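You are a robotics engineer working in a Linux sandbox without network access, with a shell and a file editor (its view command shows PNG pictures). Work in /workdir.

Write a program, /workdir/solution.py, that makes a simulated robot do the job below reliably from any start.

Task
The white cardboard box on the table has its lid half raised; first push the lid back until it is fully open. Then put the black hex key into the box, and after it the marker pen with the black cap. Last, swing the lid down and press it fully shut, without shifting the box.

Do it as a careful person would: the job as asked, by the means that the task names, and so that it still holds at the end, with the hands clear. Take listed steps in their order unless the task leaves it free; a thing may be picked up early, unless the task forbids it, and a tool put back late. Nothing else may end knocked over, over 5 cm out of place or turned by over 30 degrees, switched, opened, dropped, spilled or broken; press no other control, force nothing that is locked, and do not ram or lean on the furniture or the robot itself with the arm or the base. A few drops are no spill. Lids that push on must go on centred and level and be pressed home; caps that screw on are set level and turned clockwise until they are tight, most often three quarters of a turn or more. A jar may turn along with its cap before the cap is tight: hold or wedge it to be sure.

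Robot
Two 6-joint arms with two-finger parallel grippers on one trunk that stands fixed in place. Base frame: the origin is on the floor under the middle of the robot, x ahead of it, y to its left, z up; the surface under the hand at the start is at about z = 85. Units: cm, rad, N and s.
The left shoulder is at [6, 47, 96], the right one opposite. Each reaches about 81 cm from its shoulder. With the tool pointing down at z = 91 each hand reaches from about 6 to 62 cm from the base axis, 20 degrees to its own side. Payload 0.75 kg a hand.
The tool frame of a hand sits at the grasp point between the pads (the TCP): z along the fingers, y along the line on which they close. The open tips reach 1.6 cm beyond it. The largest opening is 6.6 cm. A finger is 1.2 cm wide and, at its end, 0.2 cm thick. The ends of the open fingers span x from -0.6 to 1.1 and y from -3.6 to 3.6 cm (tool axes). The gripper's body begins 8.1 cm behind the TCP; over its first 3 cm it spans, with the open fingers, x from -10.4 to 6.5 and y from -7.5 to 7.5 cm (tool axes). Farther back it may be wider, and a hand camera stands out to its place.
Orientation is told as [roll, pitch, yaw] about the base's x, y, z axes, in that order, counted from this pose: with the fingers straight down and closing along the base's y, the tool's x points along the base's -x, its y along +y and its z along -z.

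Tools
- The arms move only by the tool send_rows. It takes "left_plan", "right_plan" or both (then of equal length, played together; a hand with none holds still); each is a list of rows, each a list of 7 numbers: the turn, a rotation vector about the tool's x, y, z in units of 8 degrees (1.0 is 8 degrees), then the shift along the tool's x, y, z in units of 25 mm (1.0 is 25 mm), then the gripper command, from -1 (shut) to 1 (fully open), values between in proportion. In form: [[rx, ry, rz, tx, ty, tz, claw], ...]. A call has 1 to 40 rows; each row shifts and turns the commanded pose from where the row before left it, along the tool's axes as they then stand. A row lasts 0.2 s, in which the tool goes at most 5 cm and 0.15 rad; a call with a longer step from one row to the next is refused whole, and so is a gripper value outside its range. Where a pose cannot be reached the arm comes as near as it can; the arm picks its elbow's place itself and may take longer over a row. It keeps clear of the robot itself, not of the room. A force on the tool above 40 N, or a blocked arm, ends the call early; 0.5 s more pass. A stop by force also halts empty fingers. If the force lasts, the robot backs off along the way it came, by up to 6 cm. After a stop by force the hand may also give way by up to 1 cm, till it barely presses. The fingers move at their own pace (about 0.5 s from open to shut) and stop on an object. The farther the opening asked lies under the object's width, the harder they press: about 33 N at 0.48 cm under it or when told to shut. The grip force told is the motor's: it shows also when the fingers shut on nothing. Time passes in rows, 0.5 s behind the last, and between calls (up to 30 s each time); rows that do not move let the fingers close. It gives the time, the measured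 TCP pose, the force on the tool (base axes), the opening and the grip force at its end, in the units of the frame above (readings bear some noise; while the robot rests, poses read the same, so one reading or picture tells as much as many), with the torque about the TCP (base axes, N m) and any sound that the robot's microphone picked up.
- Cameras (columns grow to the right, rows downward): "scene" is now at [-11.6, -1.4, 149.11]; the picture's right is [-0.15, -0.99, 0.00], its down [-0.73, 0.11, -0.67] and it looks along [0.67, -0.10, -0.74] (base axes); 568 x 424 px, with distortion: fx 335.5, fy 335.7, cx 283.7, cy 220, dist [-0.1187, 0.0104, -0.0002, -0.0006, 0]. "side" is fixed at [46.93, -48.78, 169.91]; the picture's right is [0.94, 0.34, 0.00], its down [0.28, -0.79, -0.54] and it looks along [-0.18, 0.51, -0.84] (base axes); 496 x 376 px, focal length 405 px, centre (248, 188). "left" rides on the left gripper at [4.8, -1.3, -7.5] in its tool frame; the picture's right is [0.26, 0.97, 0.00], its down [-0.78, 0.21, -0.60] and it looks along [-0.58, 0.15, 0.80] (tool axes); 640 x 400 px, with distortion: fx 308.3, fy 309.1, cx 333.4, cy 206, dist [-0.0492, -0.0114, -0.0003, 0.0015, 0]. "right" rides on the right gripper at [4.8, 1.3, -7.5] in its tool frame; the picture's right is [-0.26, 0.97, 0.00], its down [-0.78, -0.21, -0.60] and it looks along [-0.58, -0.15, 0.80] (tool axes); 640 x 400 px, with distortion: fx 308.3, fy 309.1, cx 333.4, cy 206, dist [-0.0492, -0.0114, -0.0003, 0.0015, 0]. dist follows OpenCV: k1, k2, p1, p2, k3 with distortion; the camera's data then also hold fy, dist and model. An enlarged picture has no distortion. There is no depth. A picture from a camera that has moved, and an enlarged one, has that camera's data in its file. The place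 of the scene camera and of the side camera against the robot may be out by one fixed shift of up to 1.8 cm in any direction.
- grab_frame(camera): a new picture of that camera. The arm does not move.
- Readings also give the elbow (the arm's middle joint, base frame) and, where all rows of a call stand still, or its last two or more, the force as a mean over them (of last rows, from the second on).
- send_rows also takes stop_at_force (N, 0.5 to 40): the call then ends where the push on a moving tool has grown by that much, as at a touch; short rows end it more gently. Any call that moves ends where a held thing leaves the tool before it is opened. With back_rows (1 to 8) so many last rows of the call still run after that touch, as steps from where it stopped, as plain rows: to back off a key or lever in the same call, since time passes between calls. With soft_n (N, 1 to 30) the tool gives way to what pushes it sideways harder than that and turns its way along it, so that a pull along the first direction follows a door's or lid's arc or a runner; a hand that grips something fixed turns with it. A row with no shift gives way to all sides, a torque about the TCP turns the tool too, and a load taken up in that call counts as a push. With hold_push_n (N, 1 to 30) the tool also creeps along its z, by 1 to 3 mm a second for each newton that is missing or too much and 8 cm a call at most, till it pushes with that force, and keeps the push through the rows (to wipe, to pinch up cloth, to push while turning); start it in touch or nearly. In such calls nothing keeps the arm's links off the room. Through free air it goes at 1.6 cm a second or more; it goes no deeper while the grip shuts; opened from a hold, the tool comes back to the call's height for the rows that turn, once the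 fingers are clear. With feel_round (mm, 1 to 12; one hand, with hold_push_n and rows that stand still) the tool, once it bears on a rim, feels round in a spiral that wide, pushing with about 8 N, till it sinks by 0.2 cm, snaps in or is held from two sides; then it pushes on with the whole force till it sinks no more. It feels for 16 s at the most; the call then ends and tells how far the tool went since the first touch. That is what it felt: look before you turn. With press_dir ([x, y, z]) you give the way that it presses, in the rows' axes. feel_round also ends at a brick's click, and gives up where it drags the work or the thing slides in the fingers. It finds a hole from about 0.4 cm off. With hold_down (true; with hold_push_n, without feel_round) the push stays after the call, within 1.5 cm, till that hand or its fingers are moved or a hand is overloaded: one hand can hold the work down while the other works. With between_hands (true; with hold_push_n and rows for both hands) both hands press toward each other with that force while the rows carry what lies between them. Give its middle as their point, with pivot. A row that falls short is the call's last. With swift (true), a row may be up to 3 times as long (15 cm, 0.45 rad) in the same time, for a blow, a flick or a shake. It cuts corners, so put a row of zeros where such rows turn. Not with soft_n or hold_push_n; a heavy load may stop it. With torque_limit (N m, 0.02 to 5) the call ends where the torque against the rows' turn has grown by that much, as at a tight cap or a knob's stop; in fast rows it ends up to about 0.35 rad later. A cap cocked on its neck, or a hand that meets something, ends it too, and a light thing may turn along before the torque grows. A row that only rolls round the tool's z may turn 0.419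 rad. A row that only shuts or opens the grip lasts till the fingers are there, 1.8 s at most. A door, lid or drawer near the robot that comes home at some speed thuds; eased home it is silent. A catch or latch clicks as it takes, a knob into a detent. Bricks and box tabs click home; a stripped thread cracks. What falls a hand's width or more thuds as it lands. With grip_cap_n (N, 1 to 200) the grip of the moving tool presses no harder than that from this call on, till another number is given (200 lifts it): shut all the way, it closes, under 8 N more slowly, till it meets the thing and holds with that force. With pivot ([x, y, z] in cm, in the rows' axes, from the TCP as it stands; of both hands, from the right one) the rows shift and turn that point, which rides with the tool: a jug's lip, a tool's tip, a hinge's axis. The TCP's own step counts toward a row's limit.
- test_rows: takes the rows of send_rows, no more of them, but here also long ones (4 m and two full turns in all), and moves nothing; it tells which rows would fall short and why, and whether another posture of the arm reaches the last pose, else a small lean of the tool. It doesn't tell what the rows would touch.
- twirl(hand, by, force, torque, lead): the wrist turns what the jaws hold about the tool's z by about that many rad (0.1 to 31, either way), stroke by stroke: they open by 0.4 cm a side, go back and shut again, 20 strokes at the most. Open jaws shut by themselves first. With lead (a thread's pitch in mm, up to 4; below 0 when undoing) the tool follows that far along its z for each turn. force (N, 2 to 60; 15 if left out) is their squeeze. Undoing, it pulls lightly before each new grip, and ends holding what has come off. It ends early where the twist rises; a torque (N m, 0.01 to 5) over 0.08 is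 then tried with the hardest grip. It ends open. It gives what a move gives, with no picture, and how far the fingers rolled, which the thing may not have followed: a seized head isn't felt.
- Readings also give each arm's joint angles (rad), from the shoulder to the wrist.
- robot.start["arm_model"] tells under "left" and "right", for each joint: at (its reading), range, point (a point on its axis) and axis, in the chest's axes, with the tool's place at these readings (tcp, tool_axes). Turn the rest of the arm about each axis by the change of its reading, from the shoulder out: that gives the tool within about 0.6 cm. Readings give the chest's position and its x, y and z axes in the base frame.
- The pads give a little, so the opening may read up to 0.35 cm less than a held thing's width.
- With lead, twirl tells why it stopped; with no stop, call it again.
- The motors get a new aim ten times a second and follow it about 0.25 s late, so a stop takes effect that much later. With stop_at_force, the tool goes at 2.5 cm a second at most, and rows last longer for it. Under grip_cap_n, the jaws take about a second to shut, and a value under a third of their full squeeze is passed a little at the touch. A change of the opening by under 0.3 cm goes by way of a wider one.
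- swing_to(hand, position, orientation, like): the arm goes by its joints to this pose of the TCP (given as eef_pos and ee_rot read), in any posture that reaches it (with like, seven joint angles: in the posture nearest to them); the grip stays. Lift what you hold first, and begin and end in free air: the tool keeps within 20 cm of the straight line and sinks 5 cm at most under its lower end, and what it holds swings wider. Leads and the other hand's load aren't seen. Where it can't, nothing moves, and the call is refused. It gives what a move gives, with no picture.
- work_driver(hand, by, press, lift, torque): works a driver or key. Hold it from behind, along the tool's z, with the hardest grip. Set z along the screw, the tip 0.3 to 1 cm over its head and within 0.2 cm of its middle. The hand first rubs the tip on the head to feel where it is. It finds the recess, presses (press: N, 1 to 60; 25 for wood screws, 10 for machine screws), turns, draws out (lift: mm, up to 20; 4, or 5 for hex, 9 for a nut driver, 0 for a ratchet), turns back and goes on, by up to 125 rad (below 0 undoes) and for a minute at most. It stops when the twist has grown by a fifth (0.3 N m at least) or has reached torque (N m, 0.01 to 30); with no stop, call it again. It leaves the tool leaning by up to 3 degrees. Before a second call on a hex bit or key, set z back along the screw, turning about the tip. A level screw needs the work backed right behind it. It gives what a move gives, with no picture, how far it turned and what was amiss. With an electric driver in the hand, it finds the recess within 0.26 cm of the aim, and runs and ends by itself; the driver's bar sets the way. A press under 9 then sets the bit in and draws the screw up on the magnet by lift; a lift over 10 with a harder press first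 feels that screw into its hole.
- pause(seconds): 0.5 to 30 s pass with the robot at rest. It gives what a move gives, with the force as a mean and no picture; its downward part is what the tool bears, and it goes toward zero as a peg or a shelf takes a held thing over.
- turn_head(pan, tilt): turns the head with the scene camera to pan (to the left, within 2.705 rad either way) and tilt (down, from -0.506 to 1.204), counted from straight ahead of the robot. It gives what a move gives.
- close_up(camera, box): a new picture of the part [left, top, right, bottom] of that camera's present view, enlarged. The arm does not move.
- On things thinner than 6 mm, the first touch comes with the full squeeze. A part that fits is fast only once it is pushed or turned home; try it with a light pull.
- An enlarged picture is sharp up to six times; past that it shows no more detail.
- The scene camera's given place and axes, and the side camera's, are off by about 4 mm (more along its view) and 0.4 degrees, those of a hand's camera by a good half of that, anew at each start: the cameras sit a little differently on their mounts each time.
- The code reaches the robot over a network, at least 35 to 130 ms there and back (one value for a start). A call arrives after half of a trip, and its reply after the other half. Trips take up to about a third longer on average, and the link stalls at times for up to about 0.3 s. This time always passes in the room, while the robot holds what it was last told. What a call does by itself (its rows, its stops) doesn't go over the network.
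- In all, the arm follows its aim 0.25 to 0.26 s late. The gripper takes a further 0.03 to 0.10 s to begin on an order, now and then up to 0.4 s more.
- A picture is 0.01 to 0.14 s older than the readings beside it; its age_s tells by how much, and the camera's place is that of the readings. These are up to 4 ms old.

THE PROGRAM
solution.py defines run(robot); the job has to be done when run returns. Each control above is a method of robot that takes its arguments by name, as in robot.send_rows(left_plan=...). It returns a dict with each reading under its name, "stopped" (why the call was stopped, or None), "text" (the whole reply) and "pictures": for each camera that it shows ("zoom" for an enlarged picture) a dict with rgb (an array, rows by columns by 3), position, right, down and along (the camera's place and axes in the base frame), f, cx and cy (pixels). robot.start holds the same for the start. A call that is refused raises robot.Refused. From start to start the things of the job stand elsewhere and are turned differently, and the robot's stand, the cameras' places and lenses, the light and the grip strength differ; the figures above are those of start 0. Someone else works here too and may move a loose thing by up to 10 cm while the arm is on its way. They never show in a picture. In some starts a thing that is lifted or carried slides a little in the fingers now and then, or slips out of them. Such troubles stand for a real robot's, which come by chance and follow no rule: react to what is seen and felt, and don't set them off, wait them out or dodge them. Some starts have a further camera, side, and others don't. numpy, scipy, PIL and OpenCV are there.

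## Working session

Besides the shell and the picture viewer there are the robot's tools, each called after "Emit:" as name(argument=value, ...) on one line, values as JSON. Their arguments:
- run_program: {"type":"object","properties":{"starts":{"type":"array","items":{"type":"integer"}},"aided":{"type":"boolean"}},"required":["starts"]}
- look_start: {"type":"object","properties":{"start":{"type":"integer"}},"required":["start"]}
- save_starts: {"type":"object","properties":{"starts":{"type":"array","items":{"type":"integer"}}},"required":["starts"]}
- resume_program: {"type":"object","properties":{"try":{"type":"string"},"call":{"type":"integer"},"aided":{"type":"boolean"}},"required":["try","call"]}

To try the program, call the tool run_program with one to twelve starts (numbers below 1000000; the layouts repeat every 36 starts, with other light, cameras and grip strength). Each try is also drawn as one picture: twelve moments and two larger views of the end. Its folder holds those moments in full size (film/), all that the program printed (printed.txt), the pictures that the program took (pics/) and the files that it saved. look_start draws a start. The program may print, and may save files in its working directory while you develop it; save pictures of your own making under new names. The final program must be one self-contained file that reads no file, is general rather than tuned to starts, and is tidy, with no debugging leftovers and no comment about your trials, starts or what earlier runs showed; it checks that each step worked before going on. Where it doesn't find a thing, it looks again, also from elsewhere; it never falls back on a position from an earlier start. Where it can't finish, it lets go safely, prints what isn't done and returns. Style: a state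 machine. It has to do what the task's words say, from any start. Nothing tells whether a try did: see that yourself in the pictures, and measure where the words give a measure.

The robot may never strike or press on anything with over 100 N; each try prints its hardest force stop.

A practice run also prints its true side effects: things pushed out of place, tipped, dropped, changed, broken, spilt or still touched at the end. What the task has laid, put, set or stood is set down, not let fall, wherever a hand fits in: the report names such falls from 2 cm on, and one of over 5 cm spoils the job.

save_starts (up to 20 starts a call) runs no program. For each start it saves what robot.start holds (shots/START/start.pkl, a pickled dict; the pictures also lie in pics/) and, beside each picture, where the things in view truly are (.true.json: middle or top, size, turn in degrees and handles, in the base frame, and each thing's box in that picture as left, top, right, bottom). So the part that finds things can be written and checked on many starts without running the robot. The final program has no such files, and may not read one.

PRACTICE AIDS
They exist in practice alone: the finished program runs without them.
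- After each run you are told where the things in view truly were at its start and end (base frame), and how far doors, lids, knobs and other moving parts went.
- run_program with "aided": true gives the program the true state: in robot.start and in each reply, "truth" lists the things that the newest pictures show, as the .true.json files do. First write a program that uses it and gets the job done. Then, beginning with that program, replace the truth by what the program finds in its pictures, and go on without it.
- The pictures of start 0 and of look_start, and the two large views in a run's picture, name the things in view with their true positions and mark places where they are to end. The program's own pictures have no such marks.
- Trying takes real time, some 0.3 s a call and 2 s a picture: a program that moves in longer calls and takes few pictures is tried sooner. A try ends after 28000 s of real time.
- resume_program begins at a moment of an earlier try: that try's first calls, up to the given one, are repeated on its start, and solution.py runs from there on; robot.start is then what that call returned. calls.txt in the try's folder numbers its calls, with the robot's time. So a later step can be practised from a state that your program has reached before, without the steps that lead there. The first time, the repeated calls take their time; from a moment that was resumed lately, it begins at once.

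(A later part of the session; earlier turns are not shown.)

```bash
cd /workdir && cat src/g_arm.py
```

```text
# ---------------------------------------------------------------- the arms
#
# A tool pose is six numbers: the TCP, a yaw about the vertical, and then a lean of the fingers toward x and y.

POINTING_DOWN = np.diag([-1.0, 1.0, -1.0])
TIP = np.array([0.2, 0.0, 1.6])
WIDE = 6.6


def tool_frame(poses):
    leaning = rot(stack(poses[..., 5], -poses[..., 4], 0.0))
    return Frame(poses[..., :3], leaning @ about(UP, poses[..., 3]) @ POINTING_DOWN)


def shifted(poses, shift):
    return poses + np.concatenate([shift, np.zeros_like(shift)], axis=-1)


def between(first, last, count):
    """Evenly spaced poses after the first, up to the last."""
    return first[..., None, :] + (np.arange(1, count + 1) / count)[:, None] * (last - first)[..., None, :]


def finger_balls(opening, side):
    """Balls (x, y, z, radius) that fill one finger, in the tool frame."""
    # Sections along z: least and greatest x, inner and outer face from the pad's plane.
    sections = np.array([(-7.5, -2.1, 2.1, 0.5, 2.7), (-5.0, -2.85, 2.95, 0.45, 2.7),
                         (-3.3, -2.2, 2.4, 0.3, 2.4), (1.6, -0.35, 0.75, 0.0, 0.2)])
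    balls = []
    for z in (1.48, 1.1, 0.6, 0.0, -0.7, -1.5, -2.4, -3.3, -4.2, -5.1, -6.5):
        low, high, inner, outer = (np.interp(z, sections[:, 0], sections[:, k]) for k in range(1, 5))
        radius = min((outer - inner) / 2, 0.7)
        for y in (inner + radius, outer - radius) if outer - inner > 1.6 else ((inner + outer) / 2,):
            for x in np.linspace(low + radius, high - radius, 2 if z > -1 else 3):
                balls.append((x, side * (opening / 2 + y), z, radius))
    return np.array(balls)


def body_balls():
    """Balls that fill the rail, the cameras and the wrist, in the tool frame."""
    rail = [(x, y, -8.5, 1.0) for x in (-1.3, 1.3) for y in np.linspace(-6.6, 6.6, 10)]
    cameras = [(5.2, y, -8.6, 1.25) for y in (-1.3, 1.3)] + [(3.2, 0, -8.7, 1.2), (-3.3, 0, -9.6, 1.4)]
    cameras += [(-5.3, 0, -11.5, 1.8), (-8.0, -0.8, -11.3, 2.5), (-8.0, 0.8, -11.3, 2.5), (-9.6, 0, -10.0, 1.2)]
    wrist = [(0, y, -9.8, 1.6) for y in (-5.6, 5.6)] + [(-1.0, 0, -11.8, 2.8), (-0.5, 0, -15.5, 3.6), (0, 0, -19.5, 3.8)]
    return np.array(rail + cameras + wrist)


def hand_balls(opening):
    return np.vstack([finger_balls(opening, -1), finger_balls(opening, 1), body_balls()])


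class Reach:
    """The geometry of an arm with its elbow up."""

    def __init__(self, model, chest):
        points = np.array(model["point"]) + chest
        self.shoulder = points[1]
        self.upper, self.fore = length(points[3] - points[1]), length(points[5] - points[3])
        self.hand = length(np.array(model["tcp"]) + chest - points[5])
        self.range = np.array(model["range"])

    def bearing(self, positions):
        return np.arctan2(positions[..., 1] - self.shoulder[1], positions[..., 0] - self.shoulder[0])

    def poses(self, frame):
        """Frames as tool poses, with the yaw that the wrist would take."""
        fingers = frame.axes[..., 2]
        lean = unit(fingers[..., :2]) * np.arccos(np.clip(-fingers[..., 2:], -1, 1))
        upright = rot(stack(-lean[..., 1], lean[..., 0], 0.0)) @ frame.axes @ POINTING_DOWN
        bearing = self.bearing(frame.position - self.hand * fingers)
        yaw = bearing + wrap(np.arctan2(upright[..., 1, 0], upright[..., 0, 0]) - bearing)
        return np.concatenate([frame.position, yaw[..., None], lean], axis=-1)

    def raised(self, poses, rise, back, lean=0.0):
        """Poses lifted, drawn toward the shoulder and leaned away from it."""
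        x, y, _ = np.moveaxis(heading(self.bearing(poses)), -1, 0)
        return poses + stack(-back * x, -back * y, rise, 0.0, lean * x, lean * y)

    def joints(self, frame):
        """The wrist's place, the forearm's direction and the shoulder's level axis."""
        wrist = frame.position - self.hand * frame.axes[..., 2]
        span, bearing = wrist - self.shoulder, self.bearing(wrist)
        distance = length(span)
        cosine = (self.fore ** 2 + distance ** 2 - self.upper ** 2) / (2 * self.fore * distance)
        slope = np.arctan2(length(span[..., :2]), span[..., 2]) + np.arccos(np.clip(cosine, -1, 1))
        fore = np.sin(slope)[..., None] * heading(bearing) + np.cos(slope)[..., None] * UP
        return wrist, fore, heading(bearing + np.pi / 2)

    def slack(self, frame):
        """Room left before the nearest limit, in cm of reach or like amounts of turn; negative is beyond it."""
        wrist, fore, side = self.joints(frame)
        span, fingers = wrist - self.shoulder, frame.axes[..., 2]
        bend, bend_axis = np.arccos(np.clip(dot(fore, fingers), -1, 1)), np.cross(fore, fingers)
        fore_roll = np.arctan2(dot(np.cross(side, bend_axis), fore), dot(side, bend_axis))
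        tool_roll = np.arctan2(dot(bend_axis, frame.axes[..., 0]), dot(bend_axis, frame.axes[..., 1]))
        turns = [self.range[5, 1] - 0.03 - bend, bend - 0.3, 1.3 - np.abs(fore_roll),
                 self.range[6, 1] - 0.1 - np.abs(tool_roll)]
        stretch = np.minimum(self.upper + self.fore - 1.0 - length(span), length(span[..., :2]) - 12.0)
        return np.minimum(stretch, 20 * np.min(turns, axis=0))

    def filled(self, frame, balls):
        """Centres and radii of balls that ride on the tool, followed by some along the forearm."""
        wrist, fore, _ = self.joints(frame)
        steps = np.linspace(4.0, self.fore, 7)
        forearm = wrist[..., None, :] - steps[:, None] * fore[..., None, :]
        return np.concatenate([frame.to_world(balls[:, :3]), forearm], axis=-2), np.r_[balls[:, 3], np.full(7, 3.0)]

    def levers(self, frame):
        """How the tool turns and shifts with each joint, and with a shift of the whole arm (6 by 9)."""
        wrist, fore, side = self.joints(frame)
        fingers = frame.axes[:, 2]
        axes = np.array([UP, side, side, fore, unit(np.cross(fore, fingers)), fingers])
        pivots = np.array([self.shoulder, self.shoulder, wrist - self.fore * fore, wrist, wrist, wrist])
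        return np.block([[axes.T, np.zeros((3, 3))], [np.cross(axes, frame.position - pivots).T, np.eye(3)]])


class Arm:
    """Moves one arm along tool poses, steering by its readings and by what it has learnt about their error."""

    ROW_TURN, ROW_SHIFT = np.radians(8), 2.5
    DOUBT = np.diag(np.array([0.02, 0.02, 0.025, 0.035, 0.035, 0.035, 1.2, 1.2, 0.5]) ** 2)
    SCATTER = np.diag(np.array([0.006, 0.006, 0.006, 0.12, 0.12, 0.12]) ** 2)

    def __init__(self, robot, name):
        self.robot, self.name = robot, name
        self.reach = Reach(robot.start["arm_model"][name], np.array(robot.start["chest position"]))
        self.mount = self.reach.shoulder
        self.offsets, self.doubt, self.looks, self.droop = np.zeros(9), self.DOUBT, 0, 0.4
        self.claw, self.load = 1.0, np.zeros((0, 4))
        self.read(robot.start)
        self.eye = View(robot.start["pictures"][name]).carried(self.reading.inverse())

    @functools.cache
    def behind_fingers(self, opening):
        """The part of the camera's picture that shows nothing but the fingers."""
        fingers = np.vstack([finger_balls(opening, -1), finger_balls(opening, 1)])
        masks = [self.eye.cover(finger[:, :3], finger[:, 3]) for finger in np.split(fingers, 2)]
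        return np.any([shrink(grow(mask, 20), 12) for mask in masks], axis=0) | ~self.eye.valid

    def read(self, reply):
        axes = Rotation.from_euler("xyz", reply[self.name + "_ee_rot"]).as_matrix() @ POINTING_DOWN
        self.reading, self.opening = Frame(reply[self.name + "_eef_pos"], axes), reply[self.name + "_opening"]
        self.reply = reply

    @property
    def error(self):
        return self.reach.levers(self.reading.shifted(self.offsets[6:])) @ self.offsets

    @property
    def frame(self):
        error = self.error
        return Frame(self.reading.position + error[3:] - self.droop * UP, rot(error[:3]) @ self.reading.axes)

    @property
    def pose(self):
        return self.reach.poses(self.frame)

    @property
    def parking(self):
        return np.r_[self.mount + (22, 0, 20), 0, 0, 0]

    def balls(self):
        return np.vstack([hand_balls(self.opening), self.load])

    def uncertainty(self):
        """Standard deviations of the tool's turn and shift."""
        levers = self.reach.levers(self.frame)
        return np.sqrt(np.diag(levers @ (self.doubt + 0.06 * self.DOUBT) @ levers.T + self.SCATTER))

    def learn(self, change, covariance):
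        """Takes in a turn and shift of the tool that a picture showed, as offsets of the joints and the mount."""
        levers = self.reach.levers(self.frame)
        doubt = self.doubt + 0.02 * self.DOUBT
        gain = doubt @ levers.T @ np.linalg.inv(levers @ doubt @ levers.T + covariance + self.SCATTER)
        self.offsets, self.doubt = self.offsets + gain @ change, doubt - gain @ levers @ doubt
        self.reach.shoulder = self.mount + self.offsets[6:]
        self.looks += 1

    def picture(self):
        picture = self.robot.grab_frame(camera=self.name)["pictures"][self.name]
        return View(picture).moved(self.error, self.reading.position)

    def send(self, rows, **options):
        rows = [[*map(float, row), self.claw] for row in rows]
        self.read(self.robot.send_rows(**{self.name + "_plan": rows}, **options))
        if self.reply["stopped"]:
            raise Trouble(f"the {self.name} arm stopped: {self.reply['stopped']}")

    def rows_through(self, poses):
        """Rows that lead from where the tool is through these poses."""
        error, frames = self.error, tool_frame(np.vstack([self.pose, poses]))
        axes = rot(-error[:3]) @ frames.axes
        back = axes[:-1].swapaxes(-1, -2)
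        turns = Rotation.from_matrix(back @ axes[1:]).as_rotvec()
        return np.c_[turns / self.ROW_TURN, apply(back, np.diff(frames.position, axis=0)) / self.ROW_SHIFT]

    @staticmethod
    def steps(first, last, pace):
        change = last - first
        turn = (abs(change[3]) + length(change[4:])) / min(0.13, 0.05 + 0.04 * pace)
        return between(first, last, max(1, int(np.ceil(max(length(change[:3]) / pace, turn)))))

    def follow(self, waypoints, pace=0.6, rows=3):
        """Goes through the waypoints at this many cm a row, making up for its lag every so many rows."""
        corners = np.vstack([self.pose, waypoints])
        path = np.vstack([self.steps(first, last, pace) for first, last in zip(corners, corners[1:])])
        for piece in np.array_split(path, int(np.ceil(len(path) / rows))):
            self.send(self.rows_through(np.vstack([self.steps(self.pose, piece[0], 1.2 * pace), piece[1:]])))
            if length(self.pose[:3] - piece[-1, :3]) > 4.0:
                raise Trouble(f"the {self.name} arm fell short of its path")

    def settle(self, pose, tolerance=0.2):
        """Nudges the tool onto a pose; gives how far off it stays."""
        for _ in range(4):
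            miss = pose - self.pose
            if length(miss[:3]) < tolerance and length(miss[3:]) < 0.1 * tolerance + 0.01:
                break
            self.send(self.rows_through(self.steps(self.pose, pose, 0.8)))
        return length(pose[:3] - self.pose[:3])

    def grip(self, opening):
        self.claw = float(np.clip(2 * opening / WIDE - 1, -1, 1))
        if abs(opening - self.opening) > 0.15:
            self.send(np.zeros((4, 6)))

    def press_down(self, force, seconds):
        """Creeps straight down until the tool bears with this force."""
        direction = [float(part) for part in -UP @ self.reading.axes]
        self.send(np.zeros((int(5 * seconds), 6)), hold_push_n=force, press_dir=direction)

    def touch_table(self, seconds):
        """Rests a fingertip lightly on the table, and learns how much lower the fingers are than the camera told."""
        self.press_down(2.0, seconds)
        height = height_of(self.frame, hand_balls(self.opening))
        if abs(self.droop + height - 0.4) > 1.0:
            raise Trouble(f"the {self.name} hand does not rest on the table")
        self.droop += height
```

```bash
cd /workdir && cat src/h_plan.py
```

```text
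# ---------------------------------------------------------------- planning: ways and looks

def reach_cost(arm, frames):
    return strain(arm.reach.slack(frames).min(axis=-1), 0.5, 4.0)


def plan_route(bench, arm, goal):
    """Waypoints from where the hand is to a pose, clear of everything, and their cost."""
    start, balls = arm.pose, arm.balls()

    def margins(poses):
        frames = tool_frame(poses)
        return np.minimum(bench.room(*arm.reach.filled(frames, balls)), height_of(frames, balls)), arm.reach.slack(frames)

    def corners(numbers):
        return arm.reach.raised(start, *numbers.T[:3]), arm.reach.raised(goal, *numbers.T[3:])

    def cost(numbers):
        first, second = corners(numbers)
        path = np.concatenate([between(start, first, 6), between(first, second, count), between(second, goal, 6)], axis=1)
        gap, slack = margins(path)
        needed = np.minimum(*(min(0.8 * end, end - 0.2) + 0.25 * length(path[..., :3] - pose[:3])
                              for end, pose in zip(end_gaps, (start, goal))))
        spare = gap - np.minimum(needed, 2.8)
        travel = sum(length((b - a) * (1, 1, 1, 0, 20, 20)) for a, b in ((start, first), (first, second), (second, goal)))
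        return (strain(spare.min(axis=1), -0.3, 1.5, 0.5) + np.exp(-np.maximum(spare, 0)).mean(axis=1)
                + strain(slack.min(axis=1), least_slack, least_slack + 2, 0.5) + 0.012 * travel)

    end_gaps, end_slacks = margins(np.array([start, goal]))
    least_slack = min(0.5, end_slacks.min() - 0.3)
    count = 6 + int(length(goal[:3] - start[:3]) / 2.5 + 4 * abs(goal[3] - start[3]))
    numbers, total = optimise(cost, [(0, 24), (-4, 24), (-0.3, 0.6)] * 2, 300, np.zeros(6), rounds=8)
    return np.array([*corners(numbers), goal]), total


def sees(box, arm, frames, points):
    """Which points the camera of the open hand sees from these frames."""
    hidden = arm.eye.lookup(arm.behind_fingers(WIDE), arm.eye.project(frames.to_local(points)), True)
    return ~hidden & ~box.hides(box.to_local(points), box.to_local(frames.to_world(arm.eye.position[None])))


def plan_look(bench, arm, points, distance, like=None):
    """A pose from which the open hand's camera sees most of these points, not unlike a given one, and its cost."""
    eye, middle = arm.eye, points.mean(axis=0)
    balls, bearing = hand_balls(WIDE), arm.reach.bearing(middle)
    turn, keep_turn = (np.array([bearing, 0, 0]), 0.05) if like is None else (like[3:], 0.35)

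    def poses(numbers):
        turned = np.c_[np.zeros((len(numbers), 3)), numbers[:, :3]]
        spot = eye.position + numbers[:, 5:] * unit(eye.rays(numbers[:, 3:5]))
        return shifted(turned, middle - apply(tool_frame(turned).axes, spot))

    def cost(numbers):
        frames = tool_frame(poses(numbers))
        seen, sight = sees(bench.box, arm, frames, points), unit(frames.to_world(eye.position[None])[:, 0] - middle)
        gap = np.minimum(bench.room(*arm.reach.filled(frames, balls)), height_of(frames, balls))
        return (4 * (1 - seen.mean(axis=1)) + 1.5 * (1 - sight[:, 2])
                + 0.8 * np.abs(numbers[:, 5] / distance - 1) + keep_turn * np.abs(numbers[:, 0] - turn[0])
                + 0.5 * length(numbers[:, 1:3] - turn[1:]) + reach_cost(arm, frames[:, None])
                + strain(gap, 2.5 if arm.looks else 4.5, 6.5, 0.4))

    bounds = [(bearing - 2.8, bearing + 2.8), (-1, 1), (-1, 1), (0.2 * eye.width, 0.8 * eye.width),
              (0.1 * eye.height, 0.8 * eye.height), (0.9 * distance, 55)]
    numbers, total = optimise(cost, bounds, 2000)
    return poses(numbers[None])[0], total


# ---------------------------------------------------------------- planning: the lid

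class Stroke:
    """One push that swings the lid from one angle to another, with the shut fingers or one of the open ones.

    Its nine numbers: the tool's yaw and lean, the fingertip's place along and out from the hinge, and how much the
    yaw, the lean and the latter change on the way.
    """

    STAND_OFF, DRAW_BACK = 1.6, 4.0

    def __init__(self, bench, arm, end, finger):
        self.bench, self.box, self.arm, self.end = bench, bench.box, arm, end
        self.pressing = end == 0
        self.start = max(self.box.lid, np.radians(12)) if self.pressing else self.box.lid
        self.side = 1 if end > self.start else -1
        self.opening = WIDE if finger else 0.0
        self.tip = TIP + finger * WIDE / 2 * LEFT
        self.pusher = np.vstack([finger_balls(self.opening, side) for side in (-1, 1) if side != -finger])
        self.balls = np.vstack([self.pusher, body_balls()] + ([finger_balls(WIDE, -finger)] if finger else []))
        bearing = arm.reach.bearing(self.box.origin)
        places = [(-4, 4), (9.2, 9.7)] if self.pressing else [(-8.6, 8.6), (5.5, 9.7)]
        bounds = [(bearing - 2.8, bearing + 2.8), (-1.1, 1.1), (-1.1, 1.1), *places,
                  (-0.6, 0.6), (-0.6, 0.6), (-0.6, 0.6), (0, 0) if self.pressing else (-2, 2)]
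        self.numbers, self.cost = optimise(self._cost, bounds, 1600)

    def _touch(self, along, out, off):
        """How far the finger's balls must stand back from the lid to just touch it."""
        radii = self.pusher[:, 3]
        beyond = np.maximum(np.abs(along) - Box.HALF_LENGTH, 0) ** 2 + np.maximum(out - Box.LID, 0) ** 2
        flap = Box.FLAP * (out > Box.LID - 0.6) * (self.side > 0)
        back = flap - self.side * off + np.sqrt(np.maximum(radii ** 2 - beyond, 0))
        return np.where(beyond < radii ** 2, back, -4.0).max(axis=-1)

    def _poses(self, numbers, count):
        """The poses from hovering before the push to hovering after it, their lid angles, and the contact's slant."""
        shares = np.linspace(0, 1, count)[:, None]
        lids = self.start + shares[:, 0] * (self.end - self.start)
        now = numbers[:, None, :5] + shares * np.insert(numbers[:, None, 5:], 3, 0, axis=-1)
        turned = np.concatenate([np.zeros(now.shape[:2] + (3,)), now[..., :3]], axis=-1)
        axes = tool_frame(turned).axes
        outward, inner = Box.lid_axes(lids)
        away = self.side * inner @ self.box.axes.T
        place = self.box.to_world(Box.HINGE + now[..., 3:4] * AHEAD + now[..., 4:] * outward) - apply(axes, self.tip)
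        local = self.box.to_local(Frame(place, axes).to_world(self.pusher[:, :3])).astype(np.float32)
        along, out, off = self.box.from_lid(local, np.float32(lids[:, None]))
        back = self._touch(along, out, off)
        slant = np.max([np.abs(self._touch(along + a, out + b, off) - back) for a, b in ((1, 0), (-1, 0), (0, 1), (0, -1))],
                       axis=(0, 2))
        pushing = shifted(turned, place + back[..., None] * away)
        ready = shifted(pushing[:, [0, -1]], self.STAND_OFF * away[[0, -1]])
        hover = shifted(ready, -self.DRAW_BACK * axes[:, [0, -1]][..., 2])
        poses = np.concatenate([hover[:, :1], ready[:, :1], pushing, ready[:, 1:], hover[:, 1:]], axis=1)
        return poses, np.pad(lids, 2, "edge"), slant

    def _cost(self, numbers):
        poses, lids, slant = self._poses(numbers, 3 + int(abs(self.end - self.start) / 0.3))
        frames = tool_frame(poses)
        to_lid, to_rest = self.bench.gaps(*self.arm.reach.filled(frames, self.balls), lids[:, None])
        to_lid[:, 1:-1, :len(self.pusher)] = np.inf
        to_rest[:, :, :len(self.pusher)] += 0.6 * self.pressing
        gap = np.minimum(np.minimum(to_lid, to_rest).min(axis=-1), height_of(frames, self.balls)).min(axis=-1)
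        leverage = np.minimum(numbers[:, 4], numbers[:, 4] + numbers[:, 8])
        lean = length(poses[..., 4:])
        return (strain(gap, 0.9, 2.6) + strain(-slant, -1.3, 0.0, 1.5) + strain(leverage, 5.0, 10.0, 0.4)
                + reach_cost(self.arm, frames) + 0.1 * length(numbers[:, 5:8]) + 0.15 * lean.max(axis=1) ** 2
                + self.pressing * (0.04 * np.abs(numbers[:, 3]) + 0.7 * lean[:, -1] ** 2))

    def path(self):
        return self._poses(self.numbers[None], 2 + int(abs(self.end - self.start) / 0.09))[0][0]

    def onward(self):
        """The way the lid gives at the end of the push."""
        return -self.side * self.box.axes @ Box.lid_axes(self.end)[1]


def plan_stroke(bench, arms, ends):
    """The best push toward the first of these lid angles, or if that is awkward toward a later one."""
    best = None
    for rank, end in enumerate(ends):
        for finger in (0,) if end == 0 else (0, 1, -1):
            for arm in arms:
                if length(bench.box.origin - arm.mount) < 86:
                    stroke = Stroke(bench, arm, end, finger)
                    stroke.cost += 0.35 * rank
                    best = stroke if best is None or stroke.cost < best.cost else best
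            if best is not None and best.cost < 0.75 + 0.35 * rank:
                return best
    return best


# ---------------------------------------------------------------- planning: the key and the pen
#
# A grip is four numbers: where along the thing, the tool's pitch and roll against it, and which way round.

def grip_bounds(kind):
    return [kind.grip_range, (-0.65, 0.65), (-kind.most_roll, kind.most_roll), (0, 1)]


def grip_frame(kind, grips):
    """The tool's frame in the thing's, with a fingertip just down on the table."""
    along, pitch, roll, way_round = np.moveaxis(grips, -1, 0)
    axes = about(AHEAD, roll) @ about(LEFT, pitch) @ about(UP, np.pi * np.rint(way_round)) @ POINTING_DOWN
    x, y, z = np.moveaxis(np.abs(axes[..., 2, :]), -1, 0)
    depth = TIP[2] - (kind.radius - 0.55 * x - (kind.radius + 0.2) * y) / z
    return Frame(stack(along, 0.0, 0.0) - apply(axes, stack(TIP[0], 0.0, depth)), axes)


def grip_cost(kind, grips):
    off_middle = (grips[:, 0] - 0.4) / 3.4
    return 0.3 * off_middle ** 2 + 0.7 * (grips[:, 1] / 0.65) ** 2 + 0.9 * (grips[:, 2] / kind.most_roll) ** 2


def approach_opening(kind):
    return 2 * kind.radius + 2.0


def release_opening(kind):
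    return 2 * kind.radius + 0.7


def handling(bench, arm, thing, lying, grip, hovering, opening, lid):
    """A straight move between a hover and gripping the thing as it lies: its poses, and the hand's and thing's gaps."""
    down = arm.reach.poses(lying @ grip)
    poses = np.concatenate([down[:, None], between(down, arm.reach.raised(down, *hovering), 4)], axis=1)
    frames = tool_frame(poses)
    hand_gap = bench.room(*arm.reach.filled(frames, hand_balls(opening)), lid, thing.kind)
    carried = (frames @ grip.inverse()[:, None]).to_world(thing.core)
    return poses, frames, carried, hand_gap, bench.room(carried, thing.kind.radius, lid, thing.kind)


def table_move(bench, arm, thing, lying, grips, back, lid):
    """Picking the thing from the table or setting it down there: the poses from the table up, and the cost."""
    kind = thing.kind
    poses, frames, _, hand_gap, thing_gap = handling(bench, arm, thing, lying, grip_frame(kind, grips), (4.5, back),
                                                     approach_opening(kind), lid)
    squeeze = np.minimum(thing_gap.min(axis=1) - np.minimum(thing_gap[:, 0], 1.5), 0)
    return poses, (strain(hand_gap.min(axis=1), 0.4, 2.0) + reach_cost(arm, frames) + 0.02 * np.abs(back)
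                   + strain(height_of(frames[:, 0], body_balls()), 1.5, 4.0) - squeeze)


def box_move(bench, arm, thing, grips, numbers):
    """Setting the thing down in the open box: the poses from the floor up, where it comes to lie, and the cost."""
    kind, box = thing.kind, bench.box
    x, y, yaw, pitch, roll, lift, *hovering = numbers.T
    grip = grip_frame(kind, grips)
    axes = about(UP, box.yaw + yaw) @ about(AHEAD, roll) @ about(LEFT, pitch)
    resting = Frame(box.to_world(stack(x, y, Box.FLOOR)), axes)
    lowest = np.minimum(height_of(resting, np.c_[thing.core, np.full(len(thing.core), kind.radius)]),
                        height_of(resting @ grip, hand_balls(release_opening(kind))))
    rise = Box.FLOOR + lift - lowest
    poses, frames, carried, hand_gap, thing_gap = handling(bench, arm, thing, resting.shifted(rise[:, None] * UP), grip,
                                                           hovering, release_opening(kind), Box.OPEN)
    fall = carried[:, 0, :, 2].mean(axis=1) - TABLE - Box.FLOOR - kind.radius
    inside = -box.outside(box.to_local(carried[:, 0])).max(axis=1) - kind.radius
    over_rim = np.minimum(carried[:, -1, :, 2].min(axis=1) - TABLE - kind.radius,
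                          height_of(frames[:, -1], hand_balls(0.0))) - Box.HEIGHT
    cost = (0.3 * fall ** 2 + strain(-fall, -4.0, -3.0) + strain(hand_gap.min(axis=1), 0.45, 1.8, 1.3)
            + strain(np.minimum(thing_gap.min(axis=1), inside), 0.6, 2.8) + strain(over_rim, 1.2, 2.2, 0.2)
            + reach_cost(arm, frames) + 0.02 * np.abs(hovering[1]) + 0.4 * np.abs(hovering[2]) + 0.2 * np.abs(roll))
    return poses, resting, cost


Carry = namedtuple("Carry", "cost legs grip pick put spot numbers")
BACK = (-2.0, 4.0)


def plan_carry(bench, thing, legs, held=None, seed=()):
    """The first of the carries that take the thing into the box, or with held, its end with the grip that is had.

    Each leg is an arm and the lid's angle at the time. The last leg ends in the box; any before it end on the table,
    where the next leg's arm can pick the thing up. The numbers begin with this grip and end with that arm's.
    """
    kind, (arm, lid) = thing.kind, legs[0]

    def into_box(grips, numbers):
        put, resting, cost = box_move(bench, arm, thing, grips, numbers)
        return put, resting, cost, 0.0

    def onto_table(grips, numbers):
        (x, y, yaw, back), onward = numbers.T[:4], numbers[:, 4:]
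        lying = Frame(stack(x, y, TABLE + kind.radius), about(UP, yaw))
        put, cost = table_move(bench, arm, thing, lying, grips, back, lid)
        _, onward_cost = table_move(bench, legs[1][0], thing, lying, onward[:, :4], onward[:, 4], legs[1][1])
        points = lying.to_world(thing.core)
        bare = np.minimum(bench.bare_around(points, kind), bench.box.outside(bench.box.to_local(points)) - 1.0)
        cost = cost + strain(bare.min(axis=1) - kind.radius, 0.3, 3.5, 0.7)
        return put, lying, cost, onward_cost + 1.5 * grip_cost(kind, onward)

    def rate(numbers):
        grips = numbers[:, :4]
        pick, pick_cost = table_move(bench, arm, thing, thing.frame, grips, numbers[:, 4], lid)
        put, lying, cost, later = (onto_table if legs[1:] else into_box)(grips, numbers[:, 5:])
        return cost + (held is None) * (pick_cost + grip_cost(kind, grips)), later, pick, put, lying

    bounds = (grip_bounds(kind) if held is None else list(zip(held, held))) + [BACK]
    if legs[1:]:
        bounds += [(bench.front + 1, 62), (-35, 35), (-4.0, 4.0), BACK, *grip_bounds(kind), BACK]
    else:
        bounds += [(-4.5, 4.5), (-2.5, 2.5), (-np.pi / 2, 1.5 * np.pi), (-0.3, 0.3), (-0.5, 0.5), (0.5, 3.5),
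                   (8.0, 13.0), (-2.0, 7.0), (-0.1, 0.4)]
    numbers, _ = optimise(lambda pool: sum(rate(pool)[:2]), bounds, 3200, seed, rounds=20)
    cost, _, pick, put, lying = rate(numbers[None])
    spot = Thing(kind, *lying.position[0, :2], np.arctan2(*lying.axes[0, 1::-1, 0]), thing.side)
    return Carry(cost[0], legs, numbers[:4], pick[0], put[0], spot, numbers)


def plan_chain(bench, thing, legs, held=None, seed=(), budget=2 * IMPOSSIBLE):
    """The first carry, with the cost of all the legs; planning stops where the budget is spent."""
    carry = plan_carry(bench, thing, legs, held, seed)
    if carry.cost >= IMPOSSIBLE:
        return carry._replace(cost=np.inf)
    if len(legs) == 1 or carry.cost >= budget:
        return carry
    onward = plan_chain(bench, carry.spot, legs[1:], seed=carry.numbers[-5:], budget=budget - carry.cost)
    return carry._replace(cost=carry.cost + onward.cost)


def best_chain(bench, thing, arms, lid, detour, held=None, seed=()):
    """The best way into the box, or None. With the lid not yet open, it begins with a move on the table.

    Every stop on the table adds the detour to the cost.
    """
    takers = sorted((arm for arm in arms if length(bench.box.origin - arm.mount) < 76),
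                    key=lambda arm: length(bench.box.origin - arm.mount))
    pickers = sorted((arm for arm in arms if (arm.load.size if held is not None else
                                              length(thing.frame.position - arm.mount) < 78)),
                     key=lambda arm: length(thing.frame.position - arm.mount))
    chains = [[(arm, lid)] for arm in pickers if arm in takers and lid == Box.OPEN]
    chains += [[(arm, lid), (taker, Box.OPEN)] for taker in takers for arm in pickers]
    chains += [[(arm, lid), (taker, lid), (taker, Box.OPEN)] for taker in takers[:1] for arm in pickers
               if arm is not taker and lid != Box.OPEN]
    best, least = None, np.inf
    for legs in chains:
        extra = detour * (len(legs) - 1)
        if least > extra + 0.7 * len(legs) + 0.5:
            carry = plan_chain(bench, thing, legs, held, seed, least - extra)
            if carry.cost + extra < least:
                least = carry.cost + extra
                best = carry._replace(cost=least)
    return best
```

```bash
cd /workdir && cat src/k_job.py
```

```text
# ---------------------------------------------------------------- the scene camera

class Lookout:
    """The camera on the head, with a correction of its tilt and height once the box has shown what they are."""

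    def __init__(self, robot):
        self.robot, self.change, self.view = robot, None, None

    def face(self, pan):
        self.robot.turn_head(pan=pan, tilt=0.8)
        self.change = None

    def _corrected(self, picture):
        view = View(picture)
        return view if self.change is None else view.moved(self.change, view.position)

    def picture(self):
        self.view = self._corrected(self.robot.grab_frame(camera="scene")["pictures"]["scene"])
        return self.view

    def close_up(self, points, margin):
        window = self.view.window(points, margin)
        if window is None:
            raise Trouble("that place is out of the scene camera's sight")
        return self._corrected(self.robot.close_up(camera="scene", box=window)["pictures"]["zoom"])

    def measure_box(self, rough):
        """The box from a close-up, or None if that does not bear out the rough guess."""
        evidence = Evidence(self.close_up(rough.to_world(rough.outline(3.0)[0]), 22), rough)
        camera = [0.006, 0.006, 0.006, 0, 0, 0.7] if self.change is None else [0] * 6
        fit = Fit(evidence, rough, [0.6, 0.6, 0.03, 0.06, *camera]).search((4, 2), 400).refine((4, 3, 2.5, 2, 2, 1.5, 1.5))
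        self.fit = fit
        if fit.quality < 0.4:
            return None
        if self.change is None:
            self.change = fit.change[4:]
            self.view = self.view.moved(self.change, self.view.position)
        return fit.box

    def find(self, kind, box):
        """The thing, sought all over the table and confirmed in a close-up."""
        hidden = np.zeros_like(self.view.valid)
        for _ in range(3):
            rough = find_thing(kind, self.view, box, np.array([22.0, -14.0]), 52, hidden, least=0.5)
            if rough is None:
                return None
            middle = rough.frame.position
            around = middle + 14 * heading(np.arange(8) * np.pi / 4)
            thing = find_thing(kind, self.close_up(around, 4), box, middle, 18, least=0.8)
            if thing is not None:
                return thing
            hidden |= self.view.cover(rough.points, np.full(len(rough.points), 1.5))
        return None


# ---------------------------------------------------------------- the job

State = Enum("State", "START SURVEY SEARCH OPEN FETCH SET_DOWN CLOSE RECOVER FINISH END")


class Job:
    """The state machine. SURVEY checks what has been achieved and picks the next action; actions return to it."""

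    ORDER = (KEY, PEN)
    FULLY_OPEN, SHUT = Box.OPEN - np.radians(4), np.radians(2.5)
    TRIES = {State.SURVEY: 40, State.SEARCH: 5, State.OPEN: 6, State.FETCH: 14, State.SET_DOWN: 16, State.CLOSE: 9,
             State.RECOVER: 16}

    def __init__(self, robot):
        self.robot, self.lookout = robot, Lookout(robot)
        self.arms = [Arm(robot, name) for name in ("left", "right")]
        self.bench, self.kind, self.carry, self.holder = None, None, None, None
        self.opened, self.stowed, self.presses, self.shut = False, [], 0, False
        self.ready, self.hints, self.tries, self.trust_box = set(), {}, Counter(), False

    def run(self):
        steps = {State.START: self.start, State.SURVEY: self.survey, State.SEARCH: self.search,
                 State.OPEN: self.open_lid, State.FETCH: self.fetch, State.SET_DOWN: self.set_down,
                 State.CLOSE: self.close_lid, State.RECOVER: self.recover, State.FINISH: self.finish}
        state = State.START
        while state is not State.END:
            self.tries[state] += 1
            if self.tries[state] > self.TRIES.get(state, 1):
                print(f"Giving up after too many tries at {state.name}.")
                state = State.FINISH
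            try:
                state = steps[state]()
            except (Trouble, self.robot.Refused) as trouble:
                print(f"{state.name}: {trouble}")
                state = State.RECOVER

    # ---- moving about

    def travel(self, arm, goal, must=False):
        """Takes a hand to a pose by a clear way; if it must, by the best way there is."""
        for _ in range(3):
            route, cost = plan_route(self.bench, arm, goal)
            if cost < IMPOSSIBLE:
                break
        if cost >= IMPOSSIBLE and not must:
            raise Trouble(f"no clear way for the {arm.name} hand")
        arm.follow(route[:1], pace=1.5)
        arm.follow(route[1:2], pace=2.8, rows=5)
        arm.follow(route[2:], pace=1.5)

    def park(self, arms):
        for arm in arms:
            if length(arm.pose - arm.parking) > 3.5:
                self.travel(arm, arm.parking, must=True)

    def look_at(self, arm, points, distance, like=None):
        """Takes the open hand to where its camera sees these points."""
        pose, cost = plan_look(self.bench, arm, points, distance, like)
        if cost >= IMPOSSIBLE:
            raise Trouble(f"the {arm.name} hand cannot get a view")
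        self.park(other for other in self.arms if other is not arm)
        self.travel(arm, pose)
        arm.grip(WIDE)

    def look_for(self, arm, kind, middle, half, least=0.62):
        return find_thing(kind, arm.picture(), self.bench.box, middle, half, arm.behind_fingers(WIDE), least)

    def check_box(self):
        """Makes sure that the box still stands where it was surveyed."""
        box = self.bench.box
        fit = None if self.trust_box else find_box(self.lookout.picture(), box, [box.lid])
        if fit is not None and fit.box.apart(box) > 1.2:
            self.trust_box = True
            raise Trouble("the box seems to have been moved")

    def calibrate(self, arm, like=None):
        """Measures the arm's error by looking at the box, from a pose like the one that it is to work in."""
        box = self.bench.box
        wanted = arm.looks + (1 if arm.looks or like is None else 2)
        for attempt in range(4):
            self.look_at(arm, box.to_world(box.outline(4.0)[0]), 27 + 3 * attempt, like if arm.looks else None)
            self.check_box()
            fit = Fit(Evidence(arm.picture(), box), box, [0, 0, 0, 0.03, *arm.uncertainty()], arm.frame.position)
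            fit.search().refine()
            self.fit = fit
            if fit.quality > 0.45 and fit.seen > 0.3:
                arm.learn(fit.change[4:], fit.covariance[4:, 4:])
            if arm.looks >= wanted:
                return
        raise Trouble(f"the {arm.name} camera does not show the box clearly")

    # ---- looking

    def start(self):
        """Parks the hands. One that is out beside the bench is drawn back round the bench's post first."""
        for arm in self.arms:
            pose, way = arm.pose, []
            outward = np.sign(arm.mount[1])
            if outward * (pose[1] - arm.mount[1]) > 5:
                inside = arm.mount[1] + 11 * outward
                way = [np.r_[arm.mount[0] + 9, y, pose[2:]] for y in (outward * max(abs(pose[1]), abs(inside)), inside)]
            arm.follow(np.array(way + [arm.parking]), pace=2.5, rows=5)
        self.lookout.face(-0.1)
        return State.SURVEY

    def locate_box(self):
        last = self.bench and self.bench.box
        lids = [Box.HALF_RAISED] if last is None else [last.lid]
        for pan in (None, -0.1, 0.35, -0.55):
            if pan is not None:
                self.lookout.face(pan)
                lids = np.radians([0, 40, 75, 110, 150])
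            fit = find_box(self.lookout.picture(), last, lids)
            box = fit and self.lookout.measure_box(fit.box)
            if box:
                self.trust_box &= last is not None and box.apart(last) < 1.0
                return box
        raise Trouble("the box is nowhere to be seen")

    def survey(self):
        self.park(self.arms)
        box, things = self.locate_box(), {}
        for kind in self.ORDER:
            if kind not in self.stowed:
                thing = self.lookout.find(kind, box) or (self.bench and self.bench.things.get(kind))
                things.update({kind: thing} if thing else {})
        self.bench = Bench(self.lookout.view, box, things)
        return self.next_action()

    def next_action(self):
        bench = self.bench
        is_open = bench.box.lid > self.FULLY_OPEN
        self.opened |= is_open
        waiting = [kind for kind in self.ORDER if kind not in self.stowed]
        if not waiting:
            self.shut = self.presses > 0 and bench.box.lid < self.SHUT
            return State.FINISH if self.shut else State.CLOSE
        for self.kind in waiting[:1] if self.opened else waiting:
            if self.kind not in bench.things:
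                return State.SEARCH
            if not self.opened and self.kind not in self.ready and self.must_move_first():
                return State.FETCH
        if not is_open:
            return State.OPEN
        if bench.in_box(bench.things[self.kind]):
            self.note(self.kind, bench.things[self.kind])
            return self.next_action()
        self.carry = self.plan(Box.OPEN)
        return State.FETCH

    def note(self, kind, thing):
        self.bench.note(kind, thing)
        if thing is not None and self.bench.in_box(thing):
            print(f"The {kind.name} lies in the box.")
            self.stowed.append(kind)

    def plan(self, lid, held=None):
        """The best way to bring the present thing into the box; the more it has been moved, the more direct."""
        kind = self.kind
        thing = self.bench.things[kind] if held is None else self.carry.spot
        return best_chain(self.bench, thing, self.arms, lid, 0.3 + 0.3 * self.tries[kind] ** 2, held,
                          self.hints.get(kind, ()))

    def must_move_first(self):
        """Whether the open lid would be so much in the way of the present thing that it is better moved now."""
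        later = self.plan(Box.OPEN)
        cost = np.inf if later is None else later.cost
        self.carry = self.plan(self.bench.box.lid) if cost > 3.2 else None
        if self.carry is not None and self.carry.cost < cost - 0.3:
            return True
        self.ready.add(self.kind)
        return False

    def search(self):
        """Looks with the hands' cameras where the scene camera cannot, and then over the rest of the table."""
        bench, box = self.bench, self.bench.box
        places = bench.places[1::3, 1::3]
        hidden = grow(bench.behind_box, 3)[1::3, 1::3]
        near = np.min([length(places - arm.mount) for arm in self.arms], axis=0) < 74
        inside = box.outside(box.to_local(places)) < -0.5
        zones = [inside] if self.opened else []
        zones += [hidden & ~inside & near]
        zones += [bench.bare[1::3, 1::3] & near & (np.abs(places[..., 1] - y) < 14) for y in (-14, -40, 12)]
        for zone in zones:
            points = places[zone] + 0.4 * UP
            for _ in range(2):
                if len(points) < 6:
                    break
                arm = min(self.arms, key=lambda arm: plan_look(bench, arm, points, 30)[1])
                if not arm.looks:
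                    self.calibrate(arm)
                self.look_at(arm, points, 30)
                thing = self.look_for(arm, self.kind, points.mean(axis=0), 32)
                if thing is not None:
                    self.note(self.kind, thing)
                    return State.SURVEY
                points = points[~sees(box, arm, arm.frame, points)]
        print(f"The {self.kind.name} was not found.")
        return State.SURVEY

    # ---- the lid

    def push_lid(self, ends):
        stroke = plan_stroke(self.bench, self.arms, ends)
        if stroke is None or stroke.cost >= IMPOSSIBLE:
            raise Trouble("no hand can get at the lid")
        arm, path = stroke.arm, stroke.path()
        self.stroke = stroke
        if not (stroke.pressing and arm.looks):
            self.calibrate(arm, path[len(path) // 2])
        arm.grip(stroke.opening)
        self.travel(arm, path[0])
        self.check_box()
        arm.settle(path[0], 0.4)
        arm.follow(path[1:2])
        if arm.settle(path[1]) > 0.8:
            raise Trouble(f"the {arm.name} hand does not get to the lid")
        self.bench.box = self.bench.box.with_lid(stroke.end)
        arm.follow(path[2:-2 - stroke.pressing], pace=0.5)
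        if stroke.pressing:
            self.presses += 1
            arm.press_down(3.0 * self.presses, 2.5)
        elif stroke.end == Box.OPEN:
            arm.settle(shifted(path[-3], 0.3 * stroke.onward()))
        arm.follow(path[-2:])
        self.trust_box = False
        return State.SURVEY

    def open_lid(self):
        lid = self.bench.box.lid
        return self.push_lid([Box.OPEN] + [(lid + Box.OPEN) / 2] * int(lid < np.radians(120)))

    def close_lid(self):
        lid = np.degrees(self.bench.box.lid)
        ends = [65, 100, 125] if lid > 95 else [0, 35]
        return self.push_lid([np.radians(end) for end in ends if end == 0 or end < lid - 12])

    # ---- the key and the pen

    def fetch(self):
        bench, kind, carry = self.bench, self.kind, self.carry
        if carry is None:
            raise Trouble(f"no way found to carry the {kind.name}")
        arm, expected = carry.legs[0][0], bench.things[kind]
        if len(carry.legs) == 1 or not arm.looks:
            self.calibrate(arm, carry.put[0] if len(carry.legs) == 1 else None)
        self.look_at(arm, expected.surroundings(), 20, carry.pick[0])
        thing = self.look_for(arm, kind, expected.frame.position, 20)
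        bench.note(kind, thing)
        if thing is None or length(thing.points - expected.points).max() > 3.5:
            raise Trouble(f"the {kind.name} is not where it was")
        self.carry = carry = plan_carry(bench, thing, carry.legs, seed=carry.numbers)
        if carry.cost >= IMPOSSIBLE:
            raise Trouble(f"the {kind.name} cannot be picked up as planned")
        arm.grip(approach_opening(kind))
        self.travel(arm, carry.pick[-1])
        arm.settle(carry.pick[-1], 0.4)
        if not still_lies(thing, arm.picture(), bench.box, arm.behind_fingers(approach_opening(kind))):
            raise Trouble(f"the {kind.name} is no longer under the hand")
        self.lower(arm, carry.pick)
        arm.grip(release_opening(kind))
        arm.press_down(2.0, 1.0)
        arm.grip(0.0)
        if not self.holds(arm):
            arm.grip(release_opening(kind))
            arm.follow(carry.pick[1:])
            raise Trouble(f"the fingers missed the {kind.name}")
        self.holder = arm
        bench.note(kind, None)
        arm.load = np.c_[grip_frame(kind, carry.grip).to_local(thing.core), np.full(len(thing.core), kind.radius)]
        arm.follow(carry.pick[1:], pace=0.8)
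        return State.SET_DOWN

    def holds(self, arm):
        return arm.claw == -1 and max(0.1, 2 * self.kind.radius - 0.7) < arm.opening < 2 * self.kind.radius + 0.5

    @staticmethod
    def lower(arm, poses):
        """Comes down along these poses (lowest first) until a fingertip rests lightly on the table."""
        arm.follow(poses[-2:0:-1], pace=0.8)
        if arm.settle(poses[1]) > 1.0:
            raise Trouble(f"the {arm.name} hand does not get down to the table")
        arm.follow((poses[0] + 0.5 * (poses[1] - poses[0]))[None])
        arm.touch_table(2.0)

    def set_down(self):
        arm, kind, carry = self.holder, self.kind, self.carry
        poses, into_box = carry.put, len(carry.legs) == 1
        self.travel(arm, poses[-1])
        self.check_box()
        if not self.holds(arm):
            raise Trouble(f"the {kind.name} is no longer in the hand")
        arm.settle(poses[-1], 0.3)
        if into_box:
            arm.follow(poses[-2:0:-1])
            arm.follow(poses[:1])
            if arm.settle(poses[0], 0.4) > 1.0:
                raise Trouble(f"the {arm.name} hand does not get down into the box")
        else:
            self.lower(arm, poses)
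            self.tries[kind] += 1
            self.hints[kind] = carry.numbers[-5:]
        self.let_go()
        arm.follow(poses[1:])
        self.trust_box = False
        self.bench.note(kind, carry.spot)
        if into_box:
            self.look_at(arm, carry.spot.surroundings(), 24, poses[0])
            self.note(kind, self.look_for(arm, kind, self.bench.box.origin, 14, least=0.55))
        return State.SURVEY

    def let_go(self):
        arm, self.holder = self.holder, None
        arm.load = arm.load[:0]
        arm.grip(release_opening(self.kind))

    # ---- when things go wrong, and the end

    def recover(self):
        """Goes on with a thing that is still held, by a new plan; otherwise starts afresh with a survey."""
        if self.bench is None:
            return State.SURVEY if self.tries[State.SURVEY] else State.FINISH
        if self.holder is not None and not self.holds(self.holder):
            self.let_go()
        if self.holder is None:
            return State.SURVEY
        self.park([self.holder])
        box = self.locate_box()
        self.bench = Bench(self.lookout.view, box, self.bench.things)
        carry = self.plan(Box.OPEN if box.lid > self.FULLY_OPEN else box.lid, self.carry.grip)
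        if carry is None:
            raise Trouble(f"no place found for the {self.kind.name}")
        self.carry = carry._replace(pick=self.carry.pick)
        return State.SET_DOWN

    def finish(self):
        """Lays down what is held, clears the hands and tells how far the job has got."""
        try:
            if self.holder is not None:
                self.travel(self.holder, self.carry.pick[-1], must=True)
                self.lower(self.holder, self.carry.pick)
                self.let_go()
            if self.bench is not None:
                self.park(self.arms)
        except (Trouble, self.robot.Refused) as trouble:
            print(f"FINISH: {trouble}")
        missing = ["opening the lid"] * (not self.opened)
        missing += [f"putting the {kind.name} into the box" for kind in self.ORDER if kind not in self.stowed]
        missing += ["pressing the lid shut"] * (not self.shut)
        print("Not done: " + ", ".join(missing) + "." if missing else "Done: key and pen are in the box, its lid is shut.")
        return State.END


def run(robot):
    Job(robot).run()
```

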